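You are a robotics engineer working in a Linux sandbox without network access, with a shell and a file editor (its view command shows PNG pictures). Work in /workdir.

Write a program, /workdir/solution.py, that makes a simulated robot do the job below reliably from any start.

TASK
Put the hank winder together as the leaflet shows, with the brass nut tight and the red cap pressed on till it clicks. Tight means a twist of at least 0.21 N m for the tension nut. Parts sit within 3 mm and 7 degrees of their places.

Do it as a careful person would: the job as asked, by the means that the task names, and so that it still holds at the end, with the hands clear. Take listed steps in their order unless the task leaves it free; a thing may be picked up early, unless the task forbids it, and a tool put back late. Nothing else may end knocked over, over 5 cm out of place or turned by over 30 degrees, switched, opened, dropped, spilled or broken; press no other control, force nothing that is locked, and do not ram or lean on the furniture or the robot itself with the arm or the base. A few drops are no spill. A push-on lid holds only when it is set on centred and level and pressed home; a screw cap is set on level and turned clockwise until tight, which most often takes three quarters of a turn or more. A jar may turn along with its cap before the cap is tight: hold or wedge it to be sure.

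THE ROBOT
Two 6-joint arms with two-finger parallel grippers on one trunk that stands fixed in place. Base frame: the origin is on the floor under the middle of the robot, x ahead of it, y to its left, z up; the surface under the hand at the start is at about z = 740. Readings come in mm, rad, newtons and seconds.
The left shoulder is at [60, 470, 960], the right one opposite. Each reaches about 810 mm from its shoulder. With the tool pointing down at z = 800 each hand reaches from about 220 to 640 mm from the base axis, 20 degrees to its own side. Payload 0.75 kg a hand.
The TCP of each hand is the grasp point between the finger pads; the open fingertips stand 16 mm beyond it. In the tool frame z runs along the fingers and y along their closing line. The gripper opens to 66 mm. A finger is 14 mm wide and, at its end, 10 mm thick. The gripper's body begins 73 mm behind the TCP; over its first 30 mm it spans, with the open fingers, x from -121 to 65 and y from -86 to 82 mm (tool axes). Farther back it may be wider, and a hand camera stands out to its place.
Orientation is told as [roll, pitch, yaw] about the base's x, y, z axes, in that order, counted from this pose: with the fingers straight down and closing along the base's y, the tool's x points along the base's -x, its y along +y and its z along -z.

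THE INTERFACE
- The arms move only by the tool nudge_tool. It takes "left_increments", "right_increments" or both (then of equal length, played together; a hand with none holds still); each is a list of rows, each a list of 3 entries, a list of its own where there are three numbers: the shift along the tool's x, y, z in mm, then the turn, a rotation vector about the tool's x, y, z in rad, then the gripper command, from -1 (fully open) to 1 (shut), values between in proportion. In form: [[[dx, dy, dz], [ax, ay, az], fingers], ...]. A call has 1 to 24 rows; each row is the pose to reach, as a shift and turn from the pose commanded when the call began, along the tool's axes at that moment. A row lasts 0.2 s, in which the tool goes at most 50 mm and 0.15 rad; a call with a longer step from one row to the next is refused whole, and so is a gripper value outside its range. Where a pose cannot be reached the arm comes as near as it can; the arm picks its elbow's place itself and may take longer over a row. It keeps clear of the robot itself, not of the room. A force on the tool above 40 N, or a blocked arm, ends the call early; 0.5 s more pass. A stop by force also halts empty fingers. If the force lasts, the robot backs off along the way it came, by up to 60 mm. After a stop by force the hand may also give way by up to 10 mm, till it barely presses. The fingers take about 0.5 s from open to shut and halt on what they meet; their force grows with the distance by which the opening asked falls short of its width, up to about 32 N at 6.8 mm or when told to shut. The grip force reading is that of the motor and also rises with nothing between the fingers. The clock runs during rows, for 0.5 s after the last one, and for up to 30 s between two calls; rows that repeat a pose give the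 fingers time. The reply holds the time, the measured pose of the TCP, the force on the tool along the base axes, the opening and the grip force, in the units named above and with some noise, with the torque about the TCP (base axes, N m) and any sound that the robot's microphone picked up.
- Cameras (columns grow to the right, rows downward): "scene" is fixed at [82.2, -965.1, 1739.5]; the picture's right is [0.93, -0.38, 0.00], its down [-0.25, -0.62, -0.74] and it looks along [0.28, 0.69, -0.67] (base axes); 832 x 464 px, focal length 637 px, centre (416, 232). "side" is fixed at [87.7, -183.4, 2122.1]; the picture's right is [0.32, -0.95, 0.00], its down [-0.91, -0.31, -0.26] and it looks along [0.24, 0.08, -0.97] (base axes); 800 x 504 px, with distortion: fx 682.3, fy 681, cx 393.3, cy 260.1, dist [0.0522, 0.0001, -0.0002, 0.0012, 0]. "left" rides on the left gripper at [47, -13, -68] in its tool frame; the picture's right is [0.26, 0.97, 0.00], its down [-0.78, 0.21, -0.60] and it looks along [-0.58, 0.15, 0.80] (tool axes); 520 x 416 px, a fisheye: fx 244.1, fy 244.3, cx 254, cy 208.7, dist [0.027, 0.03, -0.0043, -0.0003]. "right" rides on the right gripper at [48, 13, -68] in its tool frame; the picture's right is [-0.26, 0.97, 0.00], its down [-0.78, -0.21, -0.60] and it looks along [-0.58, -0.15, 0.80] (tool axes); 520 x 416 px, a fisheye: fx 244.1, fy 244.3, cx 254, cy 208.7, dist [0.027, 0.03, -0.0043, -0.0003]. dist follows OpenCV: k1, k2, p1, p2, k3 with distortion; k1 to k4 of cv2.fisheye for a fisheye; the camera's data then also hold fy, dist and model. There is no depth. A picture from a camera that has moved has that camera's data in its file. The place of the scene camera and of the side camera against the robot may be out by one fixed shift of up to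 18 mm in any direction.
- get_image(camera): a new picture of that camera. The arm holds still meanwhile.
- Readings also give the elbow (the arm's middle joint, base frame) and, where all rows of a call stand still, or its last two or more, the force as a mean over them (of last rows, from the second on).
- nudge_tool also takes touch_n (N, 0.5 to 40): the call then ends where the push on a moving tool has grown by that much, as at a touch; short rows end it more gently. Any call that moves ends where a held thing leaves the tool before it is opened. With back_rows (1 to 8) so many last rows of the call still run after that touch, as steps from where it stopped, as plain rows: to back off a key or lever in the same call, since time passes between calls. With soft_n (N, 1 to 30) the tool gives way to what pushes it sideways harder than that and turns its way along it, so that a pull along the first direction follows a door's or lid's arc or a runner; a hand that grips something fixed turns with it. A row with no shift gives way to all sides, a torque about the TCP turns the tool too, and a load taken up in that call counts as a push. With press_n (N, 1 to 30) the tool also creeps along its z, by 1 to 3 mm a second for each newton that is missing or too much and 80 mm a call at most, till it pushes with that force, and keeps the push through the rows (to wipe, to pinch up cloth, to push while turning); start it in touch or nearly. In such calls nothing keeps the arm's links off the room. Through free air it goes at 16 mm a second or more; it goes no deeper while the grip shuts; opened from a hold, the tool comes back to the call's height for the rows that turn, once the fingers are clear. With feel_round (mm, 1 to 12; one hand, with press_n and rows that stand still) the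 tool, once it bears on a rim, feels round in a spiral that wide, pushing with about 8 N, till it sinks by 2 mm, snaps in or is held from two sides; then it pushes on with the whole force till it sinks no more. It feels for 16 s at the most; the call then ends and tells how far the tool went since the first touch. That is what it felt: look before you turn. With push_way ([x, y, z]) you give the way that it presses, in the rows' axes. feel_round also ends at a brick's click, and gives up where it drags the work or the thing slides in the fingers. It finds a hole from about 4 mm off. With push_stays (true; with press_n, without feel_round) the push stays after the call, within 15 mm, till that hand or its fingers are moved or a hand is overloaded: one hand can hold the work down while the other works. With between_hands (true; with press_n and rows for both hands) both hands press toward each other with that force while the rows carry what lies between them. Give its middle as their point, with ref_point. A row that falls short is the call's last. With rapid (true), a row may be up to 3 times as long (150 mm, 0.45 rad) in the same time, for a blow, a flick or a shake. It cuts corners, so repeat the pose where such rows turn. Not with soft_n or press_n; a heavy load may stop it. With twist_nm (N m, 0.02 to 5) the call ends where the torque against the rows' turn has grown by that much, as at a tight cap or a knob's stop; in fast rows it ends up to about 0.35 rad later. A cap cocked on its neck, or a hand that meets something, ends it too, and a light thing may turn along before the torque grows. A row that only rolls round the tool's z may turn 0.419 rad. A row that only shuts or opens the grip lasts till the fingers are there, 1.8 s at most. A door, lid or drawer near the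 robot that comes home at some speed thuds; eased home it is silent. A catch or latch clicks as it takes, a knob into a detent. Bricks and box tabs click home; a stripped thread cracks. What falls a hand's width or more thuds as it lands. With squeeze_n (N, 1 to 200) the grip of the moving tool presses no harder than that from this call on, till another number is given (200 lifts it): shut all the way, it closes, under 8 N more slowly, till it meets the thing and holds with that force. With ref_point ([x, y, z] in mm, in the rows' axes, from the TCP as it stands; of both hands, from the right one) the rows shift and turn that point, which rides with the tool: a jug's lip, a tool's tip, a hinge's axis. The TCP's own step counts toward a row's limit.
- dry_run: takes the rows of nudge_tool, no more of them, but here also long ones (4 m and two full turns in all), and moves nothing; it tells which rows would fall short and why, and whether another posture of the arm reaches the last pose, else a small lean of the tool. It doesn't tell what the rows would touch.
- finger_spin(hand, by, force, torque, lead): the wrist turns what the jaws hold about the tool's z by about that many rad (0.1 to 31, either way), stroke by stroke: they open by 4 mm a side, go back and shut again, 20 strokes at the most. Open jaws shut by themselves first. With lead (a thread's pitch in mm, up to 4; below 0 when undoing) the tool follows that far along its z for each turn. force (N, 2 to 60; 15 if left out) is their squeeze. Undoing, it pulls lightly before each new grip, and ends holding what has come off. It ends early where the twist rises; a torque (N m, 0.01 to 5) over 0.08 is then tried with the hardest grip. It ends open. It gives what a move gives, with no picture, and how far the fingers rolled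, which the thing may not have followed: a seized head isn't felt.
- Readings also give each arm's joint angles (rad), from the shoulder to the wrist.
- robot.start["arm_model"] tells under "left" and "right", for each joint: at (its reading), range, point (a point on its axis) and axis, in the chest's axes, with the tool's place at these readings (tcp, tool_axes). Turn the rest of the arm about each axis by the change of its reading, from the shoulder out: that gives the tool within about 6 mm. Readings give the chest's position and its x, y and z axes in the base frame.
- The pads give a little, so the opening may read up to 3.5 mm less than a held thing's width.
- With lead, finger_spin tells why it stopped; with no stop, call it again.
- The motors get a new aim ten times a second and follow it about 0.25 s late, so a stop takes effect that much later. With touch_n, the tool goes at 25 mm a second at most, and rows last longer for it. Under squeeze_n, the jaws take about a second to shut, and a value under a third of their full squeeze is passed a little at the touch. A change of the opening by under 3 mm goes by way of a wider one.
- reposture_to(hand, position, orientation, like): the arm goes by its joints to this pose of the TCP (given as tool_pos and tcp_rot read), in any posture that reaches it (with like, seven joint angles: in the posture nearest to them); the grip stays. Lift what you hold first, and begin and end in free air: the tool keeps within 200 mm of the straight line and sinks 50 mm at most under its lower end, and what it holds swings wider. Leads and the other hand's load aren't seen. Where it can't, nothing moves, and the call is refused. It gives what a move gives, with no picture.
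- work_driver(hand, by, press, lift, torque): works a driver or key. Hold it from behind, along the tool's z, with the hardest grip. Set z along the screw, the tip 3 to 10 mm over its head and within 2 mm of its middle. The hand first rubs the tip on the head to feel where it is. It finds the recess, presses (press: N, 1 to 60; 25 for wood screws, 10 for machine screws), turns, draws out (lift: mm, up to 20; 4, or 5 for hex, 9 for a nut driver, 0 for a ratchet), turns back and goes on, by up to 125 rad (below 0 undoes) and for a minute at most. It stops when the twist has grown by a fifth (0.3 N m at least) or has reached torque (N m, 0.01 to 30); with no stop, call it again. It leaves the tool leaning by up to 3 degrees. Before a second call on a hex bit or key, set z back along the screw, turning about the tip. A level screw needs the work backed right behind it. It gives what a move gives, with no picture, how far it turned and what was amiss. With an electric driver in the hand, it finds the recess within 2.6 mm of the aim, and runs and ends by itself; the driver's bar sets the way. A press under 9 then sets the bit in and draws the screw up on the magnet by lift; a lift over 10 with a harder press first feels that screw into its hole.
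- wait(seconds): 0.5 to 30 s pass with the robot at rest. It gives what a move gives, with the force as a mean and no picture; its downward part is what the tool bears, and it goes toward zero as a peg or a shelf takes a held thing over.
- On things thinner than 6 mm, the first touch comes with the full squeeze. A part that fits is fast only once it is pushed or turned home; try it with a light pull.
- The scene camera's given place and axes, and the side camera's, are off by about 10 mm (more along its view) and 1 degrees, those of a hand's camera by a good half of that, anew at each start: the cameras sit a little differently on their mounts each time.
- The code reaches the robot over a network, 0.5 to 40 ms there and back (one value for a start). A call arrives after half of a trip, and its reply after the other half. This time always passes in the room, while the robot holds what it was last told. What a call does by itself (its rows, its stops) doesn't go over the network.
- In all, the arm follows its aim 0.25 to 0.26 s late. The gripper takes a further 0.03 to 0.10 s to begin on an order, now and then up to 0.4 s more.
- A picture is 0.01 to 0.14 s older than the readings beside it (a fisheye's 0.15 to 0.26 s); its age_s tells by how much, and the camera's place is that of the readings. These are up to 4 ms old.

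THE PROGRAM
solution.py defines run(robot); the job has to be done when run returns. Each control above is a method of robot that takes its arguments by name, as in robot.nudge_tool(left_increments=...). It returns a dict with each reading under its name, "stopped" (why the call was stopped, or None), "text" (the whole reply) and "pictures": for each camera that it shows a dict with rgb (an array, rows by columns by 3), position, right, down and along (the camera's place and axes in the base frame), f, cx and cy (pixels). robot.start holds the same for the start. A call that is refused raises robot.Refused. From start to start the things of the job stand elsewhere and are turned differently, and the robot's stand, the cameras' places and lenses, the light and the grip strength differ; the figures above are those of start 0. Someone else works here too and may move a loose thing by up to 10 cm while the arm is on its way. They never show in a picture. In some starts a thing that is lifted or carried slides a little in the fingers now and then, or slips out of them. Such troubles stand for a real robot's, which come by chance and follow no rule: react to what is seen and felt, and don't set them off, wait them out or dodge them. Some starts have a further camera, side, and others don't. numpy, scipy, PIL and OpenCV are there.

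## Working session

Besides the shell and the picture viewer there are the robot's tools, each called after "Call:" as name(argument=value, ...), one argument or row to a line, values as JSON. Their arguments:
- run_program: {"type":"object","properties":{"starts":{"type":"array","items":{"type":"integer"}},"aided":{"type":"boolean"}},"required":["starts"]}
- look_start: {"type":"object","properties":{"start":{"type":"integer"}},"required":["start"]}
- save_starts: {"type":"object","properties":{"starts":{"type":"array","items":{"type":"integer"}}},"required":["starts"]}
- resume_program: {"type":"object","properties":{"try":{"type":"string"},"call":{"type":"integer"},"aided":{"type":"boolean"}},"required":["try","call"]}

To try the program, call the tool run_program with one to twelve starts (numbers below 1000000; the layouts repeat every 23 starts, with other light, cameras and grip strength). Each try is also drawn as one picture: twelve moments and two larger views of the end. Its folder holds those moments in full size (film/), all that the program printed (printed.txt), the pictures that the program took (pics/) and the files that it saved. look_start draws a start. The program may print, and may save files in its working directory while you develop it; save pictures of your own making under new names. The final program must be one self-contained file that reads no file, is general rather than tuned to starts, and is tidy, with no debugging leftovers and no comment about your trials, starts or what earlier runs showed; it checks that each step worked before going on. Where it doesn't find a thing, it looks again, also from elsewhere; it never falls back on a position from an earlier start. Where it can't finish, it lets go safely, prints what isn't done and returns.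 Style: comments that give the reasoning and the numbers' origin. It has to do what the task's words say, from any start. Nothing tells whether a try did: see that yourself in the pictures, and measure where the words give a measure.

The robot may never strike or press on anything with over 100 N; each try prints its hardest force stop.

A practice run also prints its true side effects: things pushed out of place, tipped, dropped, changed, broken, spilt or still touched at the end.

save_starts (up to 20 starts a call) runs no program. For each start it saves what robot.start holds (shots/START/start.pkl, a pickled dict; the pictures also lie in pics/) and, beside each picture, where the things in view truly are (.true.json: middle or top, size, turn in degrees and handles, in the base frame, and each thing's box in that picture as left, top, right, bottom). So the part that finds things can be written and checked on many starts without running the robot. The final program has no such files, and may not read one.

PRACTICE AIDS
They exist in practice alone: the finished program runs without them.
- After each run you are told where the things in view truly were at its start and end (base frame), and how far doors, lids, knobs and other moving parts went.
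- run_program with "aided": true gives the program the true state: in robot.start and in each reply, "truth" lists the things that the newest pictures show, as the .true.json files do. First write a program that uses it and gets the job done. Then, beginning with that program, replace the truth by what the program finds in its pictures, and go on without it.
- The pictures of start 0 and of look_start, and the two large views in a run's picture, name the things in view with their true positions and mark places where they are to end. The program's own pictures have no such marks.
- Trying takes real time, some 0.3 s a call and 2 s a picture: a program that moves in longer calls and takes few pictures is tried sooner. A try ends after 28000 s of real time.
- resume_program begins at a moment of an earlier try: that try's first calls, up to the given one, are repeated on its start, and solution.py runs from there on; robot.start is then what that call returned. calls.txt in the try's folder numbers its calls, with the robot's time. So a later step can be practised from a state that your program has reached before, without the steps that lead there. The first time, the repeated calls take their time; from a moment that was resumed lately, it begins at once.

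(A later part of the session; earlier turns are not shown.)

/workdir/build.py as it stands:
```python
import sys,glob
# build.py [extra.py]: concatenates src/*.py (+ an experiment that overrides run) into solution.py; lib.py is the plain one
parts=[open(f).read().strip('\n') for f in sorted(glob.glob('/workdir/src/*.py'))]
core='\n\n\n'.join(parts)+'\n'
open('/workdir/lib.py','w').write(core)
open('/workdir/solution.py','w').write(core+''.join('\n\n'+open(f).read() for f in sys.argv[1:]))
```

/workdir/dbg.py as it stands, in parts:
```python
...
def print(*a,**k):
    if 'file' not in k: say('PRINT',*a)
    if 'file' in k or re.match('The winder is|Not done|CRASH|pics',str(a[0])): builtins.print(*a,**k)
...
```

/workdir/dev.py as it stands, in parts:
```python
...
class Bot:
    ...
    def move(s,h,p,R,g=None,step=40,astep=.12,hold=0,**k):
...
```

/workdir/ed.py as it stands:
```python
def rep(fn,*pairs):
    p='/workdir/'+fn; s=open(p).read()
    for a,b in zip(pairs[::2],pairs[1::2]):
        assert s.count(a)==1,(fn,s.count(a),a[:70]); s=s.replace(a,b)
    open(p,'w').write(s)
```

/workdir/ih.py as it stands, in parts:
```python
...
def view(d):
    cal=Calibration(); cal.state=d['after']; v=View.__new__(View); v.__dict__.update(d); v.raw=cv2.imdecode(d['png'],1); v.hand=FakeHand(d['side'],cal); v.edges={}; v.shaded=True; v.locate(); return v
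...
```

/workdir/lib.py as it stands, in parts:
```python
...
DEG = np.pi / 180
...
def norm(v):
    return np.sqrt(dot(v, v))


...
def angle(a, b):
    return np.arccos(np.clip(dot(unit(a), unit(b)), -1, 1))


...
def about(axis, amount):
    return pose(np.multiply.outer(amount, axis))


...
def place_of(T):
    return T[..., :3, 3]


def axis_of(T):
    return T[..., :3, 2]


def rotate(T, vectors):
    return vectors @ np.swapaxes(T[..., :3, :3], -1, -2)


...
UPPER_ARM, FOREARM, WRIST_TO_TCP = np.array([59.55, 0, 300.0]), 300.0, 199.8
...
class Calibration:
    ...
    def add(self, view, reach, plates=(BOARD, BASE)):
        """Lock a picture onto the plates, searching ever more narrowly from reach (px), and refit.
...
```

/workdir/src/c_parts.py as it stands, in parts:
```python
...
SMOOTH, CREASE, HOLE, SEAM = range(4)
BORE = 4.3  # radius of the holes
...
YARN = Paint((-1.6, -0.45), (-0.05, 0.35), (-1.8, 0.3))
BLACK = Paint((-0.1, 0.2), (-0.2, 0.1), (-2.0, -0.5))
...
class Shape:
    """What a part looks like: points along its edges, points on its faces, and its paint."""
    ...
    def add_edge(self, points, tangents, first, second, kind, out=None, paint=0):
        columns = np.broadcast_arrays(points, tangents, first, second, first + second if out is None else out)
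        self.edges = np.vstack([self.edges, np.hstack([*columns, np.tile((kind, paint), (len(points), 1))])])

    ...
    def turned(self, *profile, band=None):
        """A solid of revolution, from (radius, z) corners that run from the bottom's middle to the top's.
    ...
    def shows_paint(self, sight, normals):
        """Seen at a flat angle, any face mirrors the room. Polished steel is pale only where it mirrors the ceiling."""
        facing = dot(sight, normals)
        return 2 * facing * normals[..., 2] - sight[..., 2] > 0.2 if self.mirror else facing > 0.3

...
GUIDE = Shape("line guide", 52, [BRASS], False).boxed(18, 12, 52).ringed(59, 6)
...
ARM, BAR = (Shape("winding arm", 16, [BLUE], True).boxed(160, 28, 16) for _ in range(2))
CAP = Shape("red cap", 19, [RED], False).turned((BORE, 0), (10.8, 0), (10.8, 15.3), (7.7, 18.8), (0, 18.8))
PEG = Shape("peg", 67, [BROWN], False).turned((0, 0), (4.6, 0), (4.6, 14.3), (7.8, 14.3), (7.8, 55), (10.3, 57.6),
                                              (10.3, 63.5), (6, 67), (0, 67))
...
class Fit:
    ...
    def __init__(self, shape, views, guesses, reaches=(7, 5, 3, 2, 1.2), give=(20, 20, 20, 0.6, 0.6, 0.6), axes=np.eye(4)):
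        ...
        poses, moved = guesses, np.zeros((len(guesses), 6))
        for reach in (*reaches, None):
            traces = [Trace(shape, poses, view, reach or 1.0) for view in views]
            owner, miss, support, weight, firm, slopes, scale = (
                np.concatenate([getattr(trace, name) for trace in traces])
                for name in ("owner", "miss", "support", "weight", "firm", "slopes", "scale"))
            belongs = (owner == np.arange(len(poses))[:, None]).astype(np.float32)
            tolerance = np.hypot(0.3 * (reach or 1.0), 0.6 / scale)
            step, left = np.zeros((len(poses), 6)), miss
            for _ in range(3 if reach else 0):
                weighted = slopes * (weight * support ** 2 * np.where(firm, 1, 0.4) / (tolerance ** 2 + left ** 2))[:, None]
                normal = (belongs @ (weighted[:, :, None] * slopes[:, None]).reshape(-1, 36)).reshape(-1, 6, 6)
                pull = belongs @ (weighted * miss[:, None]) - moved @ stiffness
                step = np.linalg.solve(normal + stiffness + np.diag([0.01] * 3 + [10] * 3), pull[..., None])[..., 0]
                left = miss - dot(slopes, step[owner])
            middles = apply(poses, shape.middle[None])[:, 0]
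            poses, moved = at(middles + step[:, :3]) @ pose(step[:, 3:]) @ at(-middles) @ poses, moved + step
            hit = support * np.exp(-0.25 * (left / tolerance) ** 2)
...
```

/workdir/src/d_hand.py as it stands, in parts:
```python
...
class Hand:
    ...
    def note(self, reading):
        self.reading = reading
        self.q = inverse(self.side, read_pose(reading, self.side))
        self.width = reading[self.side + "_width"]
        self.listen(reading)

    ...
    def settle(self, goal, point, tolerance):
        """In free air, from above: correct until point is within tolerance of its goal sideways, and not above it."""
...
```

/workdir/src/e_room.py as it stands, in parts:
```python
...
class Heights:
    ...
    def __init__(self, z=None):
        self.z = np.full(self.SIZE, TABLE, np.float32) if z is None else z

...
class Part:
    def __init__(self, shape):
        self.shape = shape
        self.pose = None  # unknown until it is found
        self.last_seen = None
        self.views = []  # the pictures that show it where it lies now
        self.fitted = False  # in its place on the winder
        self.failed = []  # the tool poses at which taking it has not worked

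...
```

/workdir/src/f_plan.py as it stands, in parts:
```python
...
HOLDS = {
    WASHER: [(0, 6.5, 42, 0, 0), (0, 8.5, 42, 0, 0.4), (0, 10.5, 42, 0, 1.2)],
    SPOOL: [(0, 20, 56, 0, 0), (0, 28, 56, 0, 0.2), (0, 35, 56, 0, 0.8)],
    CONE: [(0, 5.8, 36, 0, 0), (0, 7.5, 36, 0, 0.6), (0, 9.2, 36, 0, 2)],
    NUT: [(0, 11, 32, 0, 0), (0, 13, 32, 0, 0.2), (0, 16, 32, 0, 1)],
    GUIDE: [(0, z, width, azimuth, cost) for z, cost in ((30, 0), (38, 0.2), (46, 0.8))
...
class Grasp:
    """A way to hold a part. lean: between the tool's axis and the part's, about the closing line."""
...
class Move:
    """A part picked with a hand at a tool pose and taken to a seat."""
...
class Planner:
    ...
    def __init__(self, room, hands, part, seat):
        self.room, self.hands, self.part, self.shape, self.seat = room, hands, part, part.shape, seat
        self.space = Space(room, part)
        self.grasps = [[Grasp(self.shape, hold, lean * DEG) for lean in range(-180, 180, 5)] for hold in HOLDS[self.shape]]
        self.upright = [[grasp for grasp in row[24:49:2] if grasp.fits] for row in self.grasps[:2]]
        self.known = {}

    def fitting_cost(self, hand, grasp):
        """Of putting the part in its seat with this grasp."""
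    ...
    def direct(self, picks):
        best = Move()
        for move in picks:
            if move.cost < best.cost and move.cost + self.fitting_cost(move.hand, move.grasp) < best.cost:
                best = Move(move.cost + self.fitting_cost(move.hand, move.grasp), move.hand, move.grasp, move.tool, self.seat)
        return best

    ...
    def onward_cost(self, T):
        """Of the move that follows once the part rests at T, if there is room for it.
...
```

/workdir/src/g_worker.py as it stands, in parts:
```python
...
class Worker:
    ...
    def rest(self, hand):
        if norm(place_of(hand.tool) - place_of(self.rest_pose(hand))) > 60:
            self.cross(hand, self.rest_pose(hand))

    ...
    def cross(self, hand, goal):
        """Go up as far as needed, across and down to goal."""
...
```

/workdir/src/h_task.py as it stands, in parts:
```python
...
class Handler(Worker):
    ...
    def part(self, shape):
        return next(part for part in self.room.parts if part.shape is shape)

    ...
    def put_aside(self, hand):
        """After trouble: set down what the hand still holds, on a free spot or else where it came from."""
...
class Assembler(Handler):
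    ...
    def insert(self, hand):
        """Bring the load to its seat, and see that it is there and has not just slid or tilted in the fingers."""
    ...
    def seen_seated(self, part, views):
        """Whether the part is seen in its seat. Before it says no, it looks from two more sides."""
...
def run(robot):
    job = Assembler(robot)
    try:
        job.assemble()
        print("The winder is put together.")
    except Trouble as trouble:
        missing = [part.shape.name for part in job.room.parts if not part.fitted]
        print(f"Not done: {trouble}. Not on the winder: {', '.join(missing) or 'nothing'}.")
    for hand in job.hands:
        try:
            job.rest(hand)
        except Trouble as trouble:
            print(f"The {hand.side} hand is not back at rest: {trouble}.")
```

View /workdir/runs/025_start70/film.png

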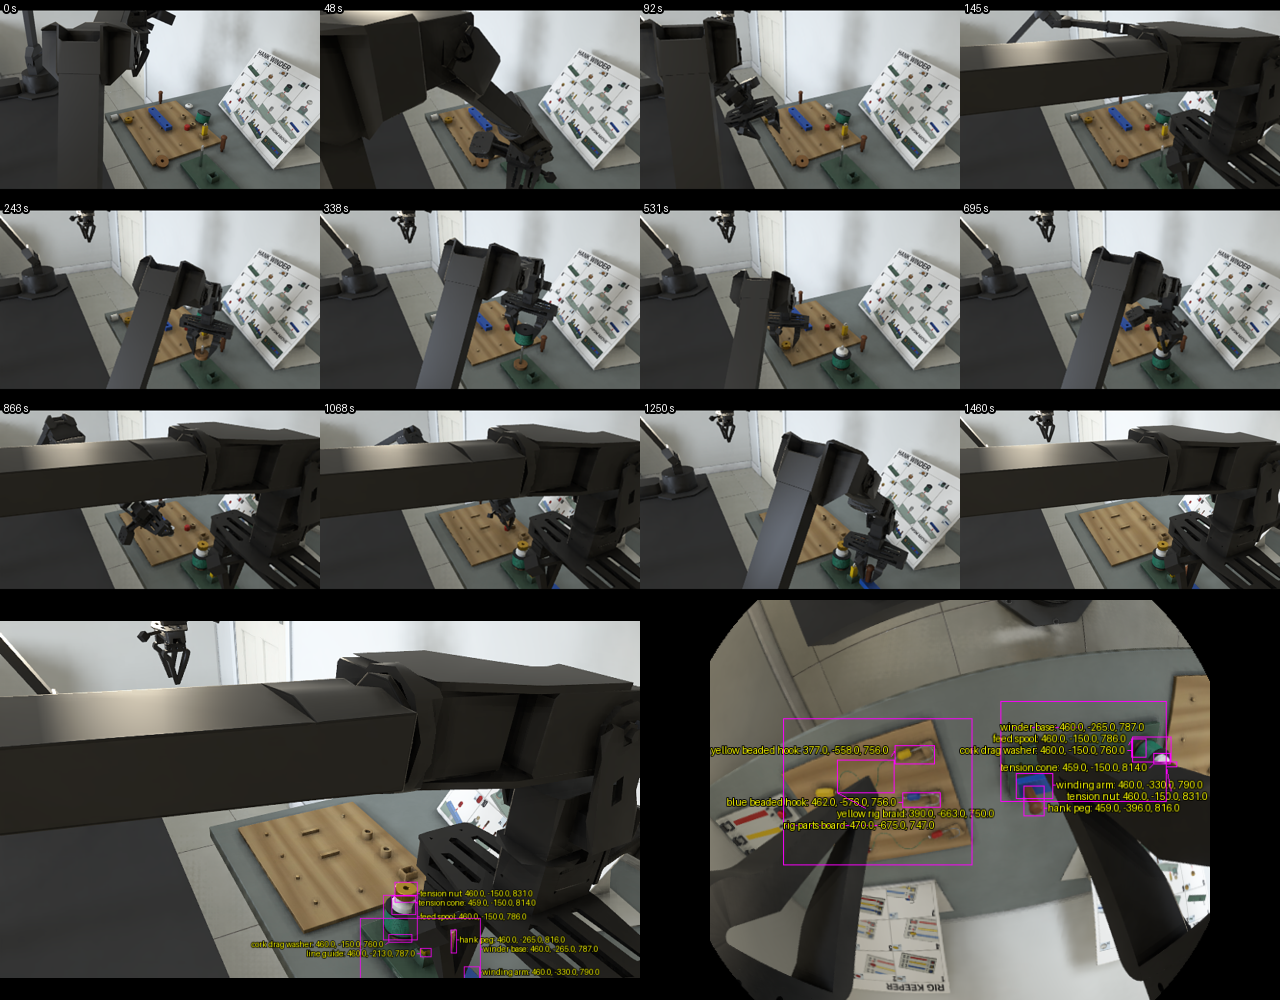

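```bash
cd /workdir && awk 'length>120 {print FILENAME":"FNR": "$0}' src/*.py; python -m pyflakes lib.py 2>&1 | head; python - <<'E'
import re,ast
s=open('/workdir/lib.py').read(); t=ast.parse(s)
names=set()
for n in ast.walk(t):
    if isinstance(n,(ast.FunctionDef,ast.ClassDef)): names.add(n.name)
    if isinstance(n,ast.Name) and isinstance(n.ctx,ast.Store): names.add(n.id)
    if isinstance(n,ast.Attribute) and isinstance(n.ctx,ast.Store): names.add(n.attr)
loads={}
for n in ast.walk(t):
    if isinstance(n,ast.Name) and isinstance(n.ctx,ast.Load): loads[n.id]=1
    if isinstance(n,ast.Attribute) and isinstance(n.ctx,ast.Load): loads[n.attr]=1
print(sorted(names-set(loads)))
for f in ast.walk(t):
    if isinstance(f,ast.FunctionDef):
        used={n.id for n in ast.walk(f) if isinstance(n,ast.Name) and isinstance(n.ctx,ast.Load)}
        st={n.id for n in ast.walk(f) if isinstance(n,ast.Name) and isinstance(n.ctx,ast.Store)}|{a.arg for a in f.args.args}
        un=st-used-{'_','self'}
        if un: print(f.name,un)
E
```

```text
src/b_camera.py:59:         return local[..., :2] * (theta * np.polyval(self.dist, theta ** 2) / radius)[..., None] * self.focal + self.centre
src/b_camera.py:98:         """Whether it has locked on a side and on an end of the plate; the sides alone leave its place along them open."""
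src/b_camera.py:273:         by_state[:, plate.slots] = -np.array([[*X, 0, 0, 0], [*Y, 0, 0, 0], [*np.cross(Z, view.eye - place_of(T)), *Z]]).T
src/b_camera.py:284:                     weighted = by_camera.T * 0.3 / (scale ** 2 * (1 + (residuals / scale) ** 2) ** (1 if scale > 4 else 2))
src/c_parts.py:56:         self.faces = np.vstack([self.faces, np.c_[np.hstack(np.broadcast_arrays(points, normals)), [paint] * len(points)]])
src/c_parts.py:107:                 self.add_edge(centre + self.half * (np.outer(spread[0], along) + a * u + b * v), along, a * u, b * v, CREASE)
src/c_parts.py:146: SPOOL = Shape("spool", 40, [YARN, BLACK], True).turned((BORE, 0), (27.8, 0), (27.8, 3), (27.2, 3), (27.2, 37), (27.8, 37),
src/c_parts.py:169:     """The pose T and, for the winding arm, others along its length: with its three holes, a stretch of it fits anywhere."""
src/c_parts.py:204:         point, tangent, face_a, face_b, out = np.moveaxis(rotate(poses[owner], edges[index, :15].reshape(-1, 5, 3)), 1, 0)
src/c_parts.py:226:         painted = (first[owner, index] & shape.shows_paint(sight, face_a) | second[owner, index] & shape.shows_paint(sight, face_b)
src/c_parts.py:242:         self.firm = (outline | hole)[:, 0] & (painted[:, 0] | view.shaded)  # edges that are sure to show; a crease may not
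src/c_parts.py:268:     def __init__(self, shape, views, guesses, reaches=(7, 5, 3, 2, 1.2), give=(20, 20, 20, 0.6, 0.6, 0.6), axes=np.eye(4)):
src/c_parts.py:281:                 weighted = slopes * (weight * support ** 2 * np.where(firm, 1, 0.4) / (tolerance ** 2 + left ** 2))[:, None]
src/c_parts.py:316:         poses = np.concatenate([about(Z, np.arange(0, 180 if shape is ARM else 360, 12) * DEG) @ side for side in sides])
src/d_hand.py:150:         length = max(norm(wrists[1] - wrists[0]) + WRIST_TO_TCP * angle(*axis_of(ends)), 280 * abs(q[1] - q[0])[3:].sum())
src/d_hand.py:222:         self.note(self.robot.wait(seconds=0.5))  # a picture is up to 0.26 s old, and the arm may still have been settling
src/e_room.py:8: SURE = 17  # over three pictures, the fit of a part that is there scores 20 or more, that of a shadow or a fitting under 15
src/f_plan.py:96:         self.grasps = [[Grasp(self.shape, hold, lean * DEG) for lean in range(-180, 180, 5)] for hold in HOLDS[self.shape]]
src/f_plan.py:143:                 best = Move(move.cost + self.fitting_cost(move.hand, move.grasp), move.hand, move.grasp, move.tool, self.seat)
src/f_plan.py:177:         key = tuple(np.r_[place_of(T), axis_of(T), T[:2, 0] ** 2, T[0, 0] * T[1, 0]][:6 if self.shape.round else 9].round(2))
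src/f_plan.py:202:                         costs += [self.onward_cost(T) if so_far < best.cost else np.inf for T, so_far in zip(rests, costs)]
src/f_plan.py:232:         """The first move of the best way to the seat, or else to a spot away_from some places; None if there is none."""
src/g_worker.py:157:         views = [view] + [old for old in part.views if angle(old.eye - part.middle, view.eye - part.middle) > 15 * DEG][:3]
src/h_task.py:53:         """The tool pose drawn back until the part can be seen whole, and the wide open gripper clears its neighbours."""
src/h_task.py:243: # A part goes on if it is within about 1.5 mm. Where it does not, these offsets are tried, with a picture before each ring.
src/h_task.py:252:         """Whether a measured pose is the seat's, as far as a picture tells. A part on its spindle cannot be off sideways,
src/h_task.py:450:         """Tighten the nut and press the cap home, once they are on; a push on the winding arm can lever the cap off again."""
src/h_task.py:496:         missing = [part for part in self.room.parts if part.shape in (GUIDE, CAP, PEG) and not self.seen_seated(part, views)]
python3.13: No module named pyflakes
['_', '__call__', '__init__', 'run']
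```

```bash
cd /workdir && python - <<'E'
from ed import rep
rep('src/b_camera.py',
'''        return local[..., :2] * (theta * np.polyval(self.dist, theta ** 2) / radius)[..., None] * self.focal + self.centre
''','''        stretch = theta * np.polyval(self.dist, theta ** 2) / radius
        return local[..., :2] * stretch[..., None] * self.focal + self.centre
''',
'''"""Whether it has locked on a side and on an end of the plate; the sides alone leave its place along them open."""''',
'''"""Whether it has locked on a side and an end of the plate; the sides alone leave its place along them open."""''',
'''        by_state[:, plate.slots] = -np.array([[*X, 0, 0, 0], [*Y, 0, 0, 0], [*np.cross(Z, view.eye - place_of(T)), *Z]]).T
''','''        swing = np.cross(Z, view.eye - place_of(T))
        by_state[:, plate.slots] = -np.array([[*X, 0, 0, 0], [*Y, 0, 0, 0], [*swing, *Z]]).T
''',
'''                    weighted = by_camera.T * 0.3 / (scale ** 2 * (1 + (residuals / scale) ** 2) ** (1 if scale > 4 else 2))
''','''                    doubt = (1 + (residuals / scale) ** 2) ** (1 if scale > 4 else 2)
                    weighted = by_camera.T * 0.3 / (scale ** 2 * doubt)
''')
rep('src/c_parts.py',
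'''        self.faces = np.vstack([self.faces, np.c_[np.hstack(np.broadcast_arrays(points, normals)), [paint] * len(points)]])
''','''        columns = np.broadcast_arrays(points, normals)
        self.faces = np.vstack([self.faces, np.hstack([*columns, np.full((len(points), 1), paint)])])
''',
'''                self.add_edge(centre + self.half * (np.outer(spread[0], along) + a * u + b * v), along, a * u, b * v, CREASE)
''','''                points = centre + self.half * (np.outer(spread[0], along) + a * u + b * v)
                self.add_edge(points, along, a * u, b * v, CREASE)
''',
'''SPOOL = Shape("spool", 40, [YARN, BLACK], True).turned((BORE, 0), (27.8, 0), (27.8, 3), (27.2, 3), (27.2, 37), (27.8, 37),
                                                       (27.8, 40), (BORE, 40), band=3)
''','''SPOOL = Shape("spool", 40, [YARN, BLACK], True).turned((BORE, 0), (27.8, 0), (27.8, 3), (27.2, 3), (27.2, 37),
                                                       (27.8, 37), (27.8, 40), (BORE, 40), band=3)
''',
'''"""The pose T and, for the winding arm, others along its length: with its three holes, a stretch of it fits anywhere."""''',
'''"""The pose T and, for the winding arm, others along its length, since any stretch of it looks like another."""''',
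'''        point, tangent, face_a, face_b, out = np.moveaxis(rotate(poses[owner], edges[index, :15].reshape(-1, 5, 3)), 1, 0)
''','''        vectors = rotate(poses[owner], edges[index, :15].reshape(-1, 5, 3))
        point, tangent, face_a, face_b, out = np.moveaxis(vectors, 1, 0)
''',
'''        painted = (first[owner, index] & shape.shows_paint(sight, face_a) | second[owner, index] & shape.shows_paint(sight, face_b)
''','''        painted = (first[owner, index] & shape.shows_paint(sight, face_a)
                   | second[owner, index] & shape.shows_paint(sight, face_b)
''',
'''  # edges that are sure to show; a crease may not''','''  # sure to show, as a crease is not''',
'''    def __init__(self, shape, views, guesses, reaches=(7, 5, 3, 2, 1.2), give=(20, 20, 20, 0.6, 0.6, 0.6), axes=np.eye(4)):
''','''    def __init__(self, shape, views, guesses, reaches=(7, 5, 3, 2, 1.2), give=(20, 20, 20, 0.6, 0.6, 0.6),
                 axes=np.eye(4)):
''',
'''            step, left = np.zeros((len(poses), 6)), miss
''','''            trust = weight * support ** 2 * np.where(firm, 1, 0.4)
            step, left = np.zeros((len(poses), 6)), miss
''',
'''slopes * (weight * support ** 2 * np.where(firm, 1, 0.4) / (tolerance ** 2 + left ** 2))[:, None]''',
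'''slopes * (trust / (tolerance ** 2 + left ** 2))[:, None]''',
'''        poses = np.concatenate([about(Z, np.arange(0, 180 if shape is ARM else 360, 12) * DEG) @ side for side in sides])
''','''        turns = about(Z, np.arange(0, 180 if shape is ARM else 360, 12) * DEG)
        poses = np.concatenate([turns @ side for side in sides])
''')
rep('src/d_hand.py',
'''        length = max(norm(wrists[1] - wrists[0]) + WRIST_TO_TCP * angle(*axis_of(ends)), 280 * abs(q[1] - q[0])[3:].sum())
''','''        length = max(norm(wrists[1] - wrists[0]) + WRIST_TO_TCP * angle(*axis_of(ends)),
                     280 * abs(q[1] - q[0])[3:].sum())  # so the wrist's joints turn by under 0.1 rad a row
''',
'''        self.note(self.robot.wait(seconds=0.5))  # a picture is up to 0.26 s old, and the arm may still have been settling
''','''        """A picture is up to 0.26 s old, so the arm first gets time to settle."""
        self.note(self.robot.wait(seconds=0.5))
''')
rep('src/e_room.py',
'''SURE = 17  # over three pictures, the fit of a part that is there scores 20 or more, that of a shadow or a fitting under 15
''','''SURE = 17  # a fit's score over three pictures: 20 or more for a part, under 15 for a shadow or a fitting
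''')
rep('src/f_plan.py',
'''        self.grasps = [[Grasp(self.shape, hold, lean * DEG) for lean in range(-180, 180, 5)] for hold in HOLDS[self.shape]]
''','''        leans = np.arange(-180, 180, 5) * DEG
        self.grasps = [[Grasp(self.shape, hold, lean) for lean in leans] for hold in HOLDS[self.shape]]
''',
'''        self.upright = [[grasp for grasp in row[24:49:2] if grasp.fits] for row in self.grasps[:2]]
''','''        self.upright = [[grasp for grasp in row[::2] if grasp.fits] for row in self.grasps[:2]]
''',
'''            if move.cost < best.cost and move.cost + self.fitting_cost(move.hand, move.grasp) < best.cost:
                best = Move(move.cost + self.fitting_cost(move.hand, move.grasp), move.hand, move.grasp, move.tool, self.seat)
''','''            cost = move.cost + self.fitting_cost(move.hand, move.grasp) if move.cost < best.cost else np.inf
            if cost < best.cost:
                best = Move(cost, move.hand, move.grasp, move.tool, self.seat)
''',
'''        key = tuple(np.r_[place_of(T), axis_of(T), T[:2, 0] ** 2, T[0, 0] * T[1, 0]][:6 if self.shape.round else 9].round(2))
''','''        heading = [] if self.shape.round else np.r_[T[:2, 0] ** 2, T[0, 0] * T[1, 0]]  # the same after half a turn
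        key = tuple(np.r_[place_of(T), axis_of(T), heading].round(2))
''',
'''                        costs += [self.onward_cost(T) if so_far < best.cost else np.inf for T, so_far in zip(rests, costs)]
''','''                        costs += [self.onward_cost(T) if c < best.cost else np.inf for T, c in zip(rests, costs)]
''',
'''"""The first move of the best way to the seat, or else to a spot away_from some places; None if there is none."""''',
'''"""The first move of the best way to the seat, or else to a spot away_from some places; or None."""''')
rep('src/g_worker.py',
'''        views = [view] + [old for old in part.views if angle(old.eye - part.middle, view.eye - part.middle) > 15 * DEG][:3]
''','''        others = [old for old in part.views if angle(old.eye - part.middle, view.eye - part.middle) > 15 * DEG]
        views = [view] + others[:3]
''')
rep('src/h_task.py',
'''"""The tool pose drawn back until the part can be seen whole, and the wide open gripper clears its neighbours."""''',
'''"""The tool pose drawn back until the part can be seen whole and the open gripper clears its neighbours."""''',
'''# A part goes on if it is within about 1.5 mm. Where it does not, these offsets are tried, with a picture before each ring.
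''','''# A part goes on if it is within about 1.5 mm. If it does not, it is tapped on these rings, with a picture before each.
''',
'''        """Whether a measured pose is the seat's, as far as a picture tells. A part on its spindle cannot be off sideways,
        and one that has missed it or hangs on its tip is 5 mm or more too high."""
''','''        """Whether a measured pose is the seat's, as far as a picture tells. A part on its spindle cannot be off
        sideways, and one that has missed it or hangs on its tip is 5 mm or more too high."""
''',
'''"""Tighten the nut and press the cap home, once they are on; a push on the winding arm can lever the cap off again."""''',
'''"""Tighten the nut and press the cap home, once they are on; a push on the winding arm can lever the cap off."""''',
'''        missing = [part for part in self.room.parts if part.shape in (GUIDE, CAP, PEG) and not self.seen_seated(part, views)]
''','''        outermost = [part for part in self.room.parts if part.shape in (GUIDE, CAP, PEG)]
        missing = [part for part in outermost if not self.seen_seated(part, views)]
''',
'''        try:
            job.rest(hand)
''','''        try:
            job.put_aside(hand)
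            job.rest(hand)
''')
E
python build.py; awk 'length>120 {print FILENAME":"FNR": "$0}' src/*.py; python - <<'E'
import sys; sys.path.insert(0,'/workdir')
import numpy as np
L=np.arange(-180,180,5); print(L[24:49:2], [l for l in L[::2] if abs(l)<56])
E
(python lay.py "range(0,12)" > /tmp/lay_a2.txt 2>&1 & python lay.py "range(12,23)" > /tmp/lay_b2.txt 2>&1; wait); diff /tmp/lay_a1.txt /tmp/lay_a2.txt && diff /tmp/lay_b1.txt /tmp/lay_b2.txt && echo same
```

```text
[-60 -50 -40 -30 -20 -10   0  10  20  30  40  50  60] [np.int64(-50), np.int64(-40), np.int64(-30), np.int64(-20), np.int64(-10), np.int64(0), np.int64(10), np.int64(20), np.int64(30), np.int64(40), np.int64(50)]
same
```

```bash
cd /workdir && cp -r src bak/src_026 && python build.py dbg.py
```

```text
(no output)
```

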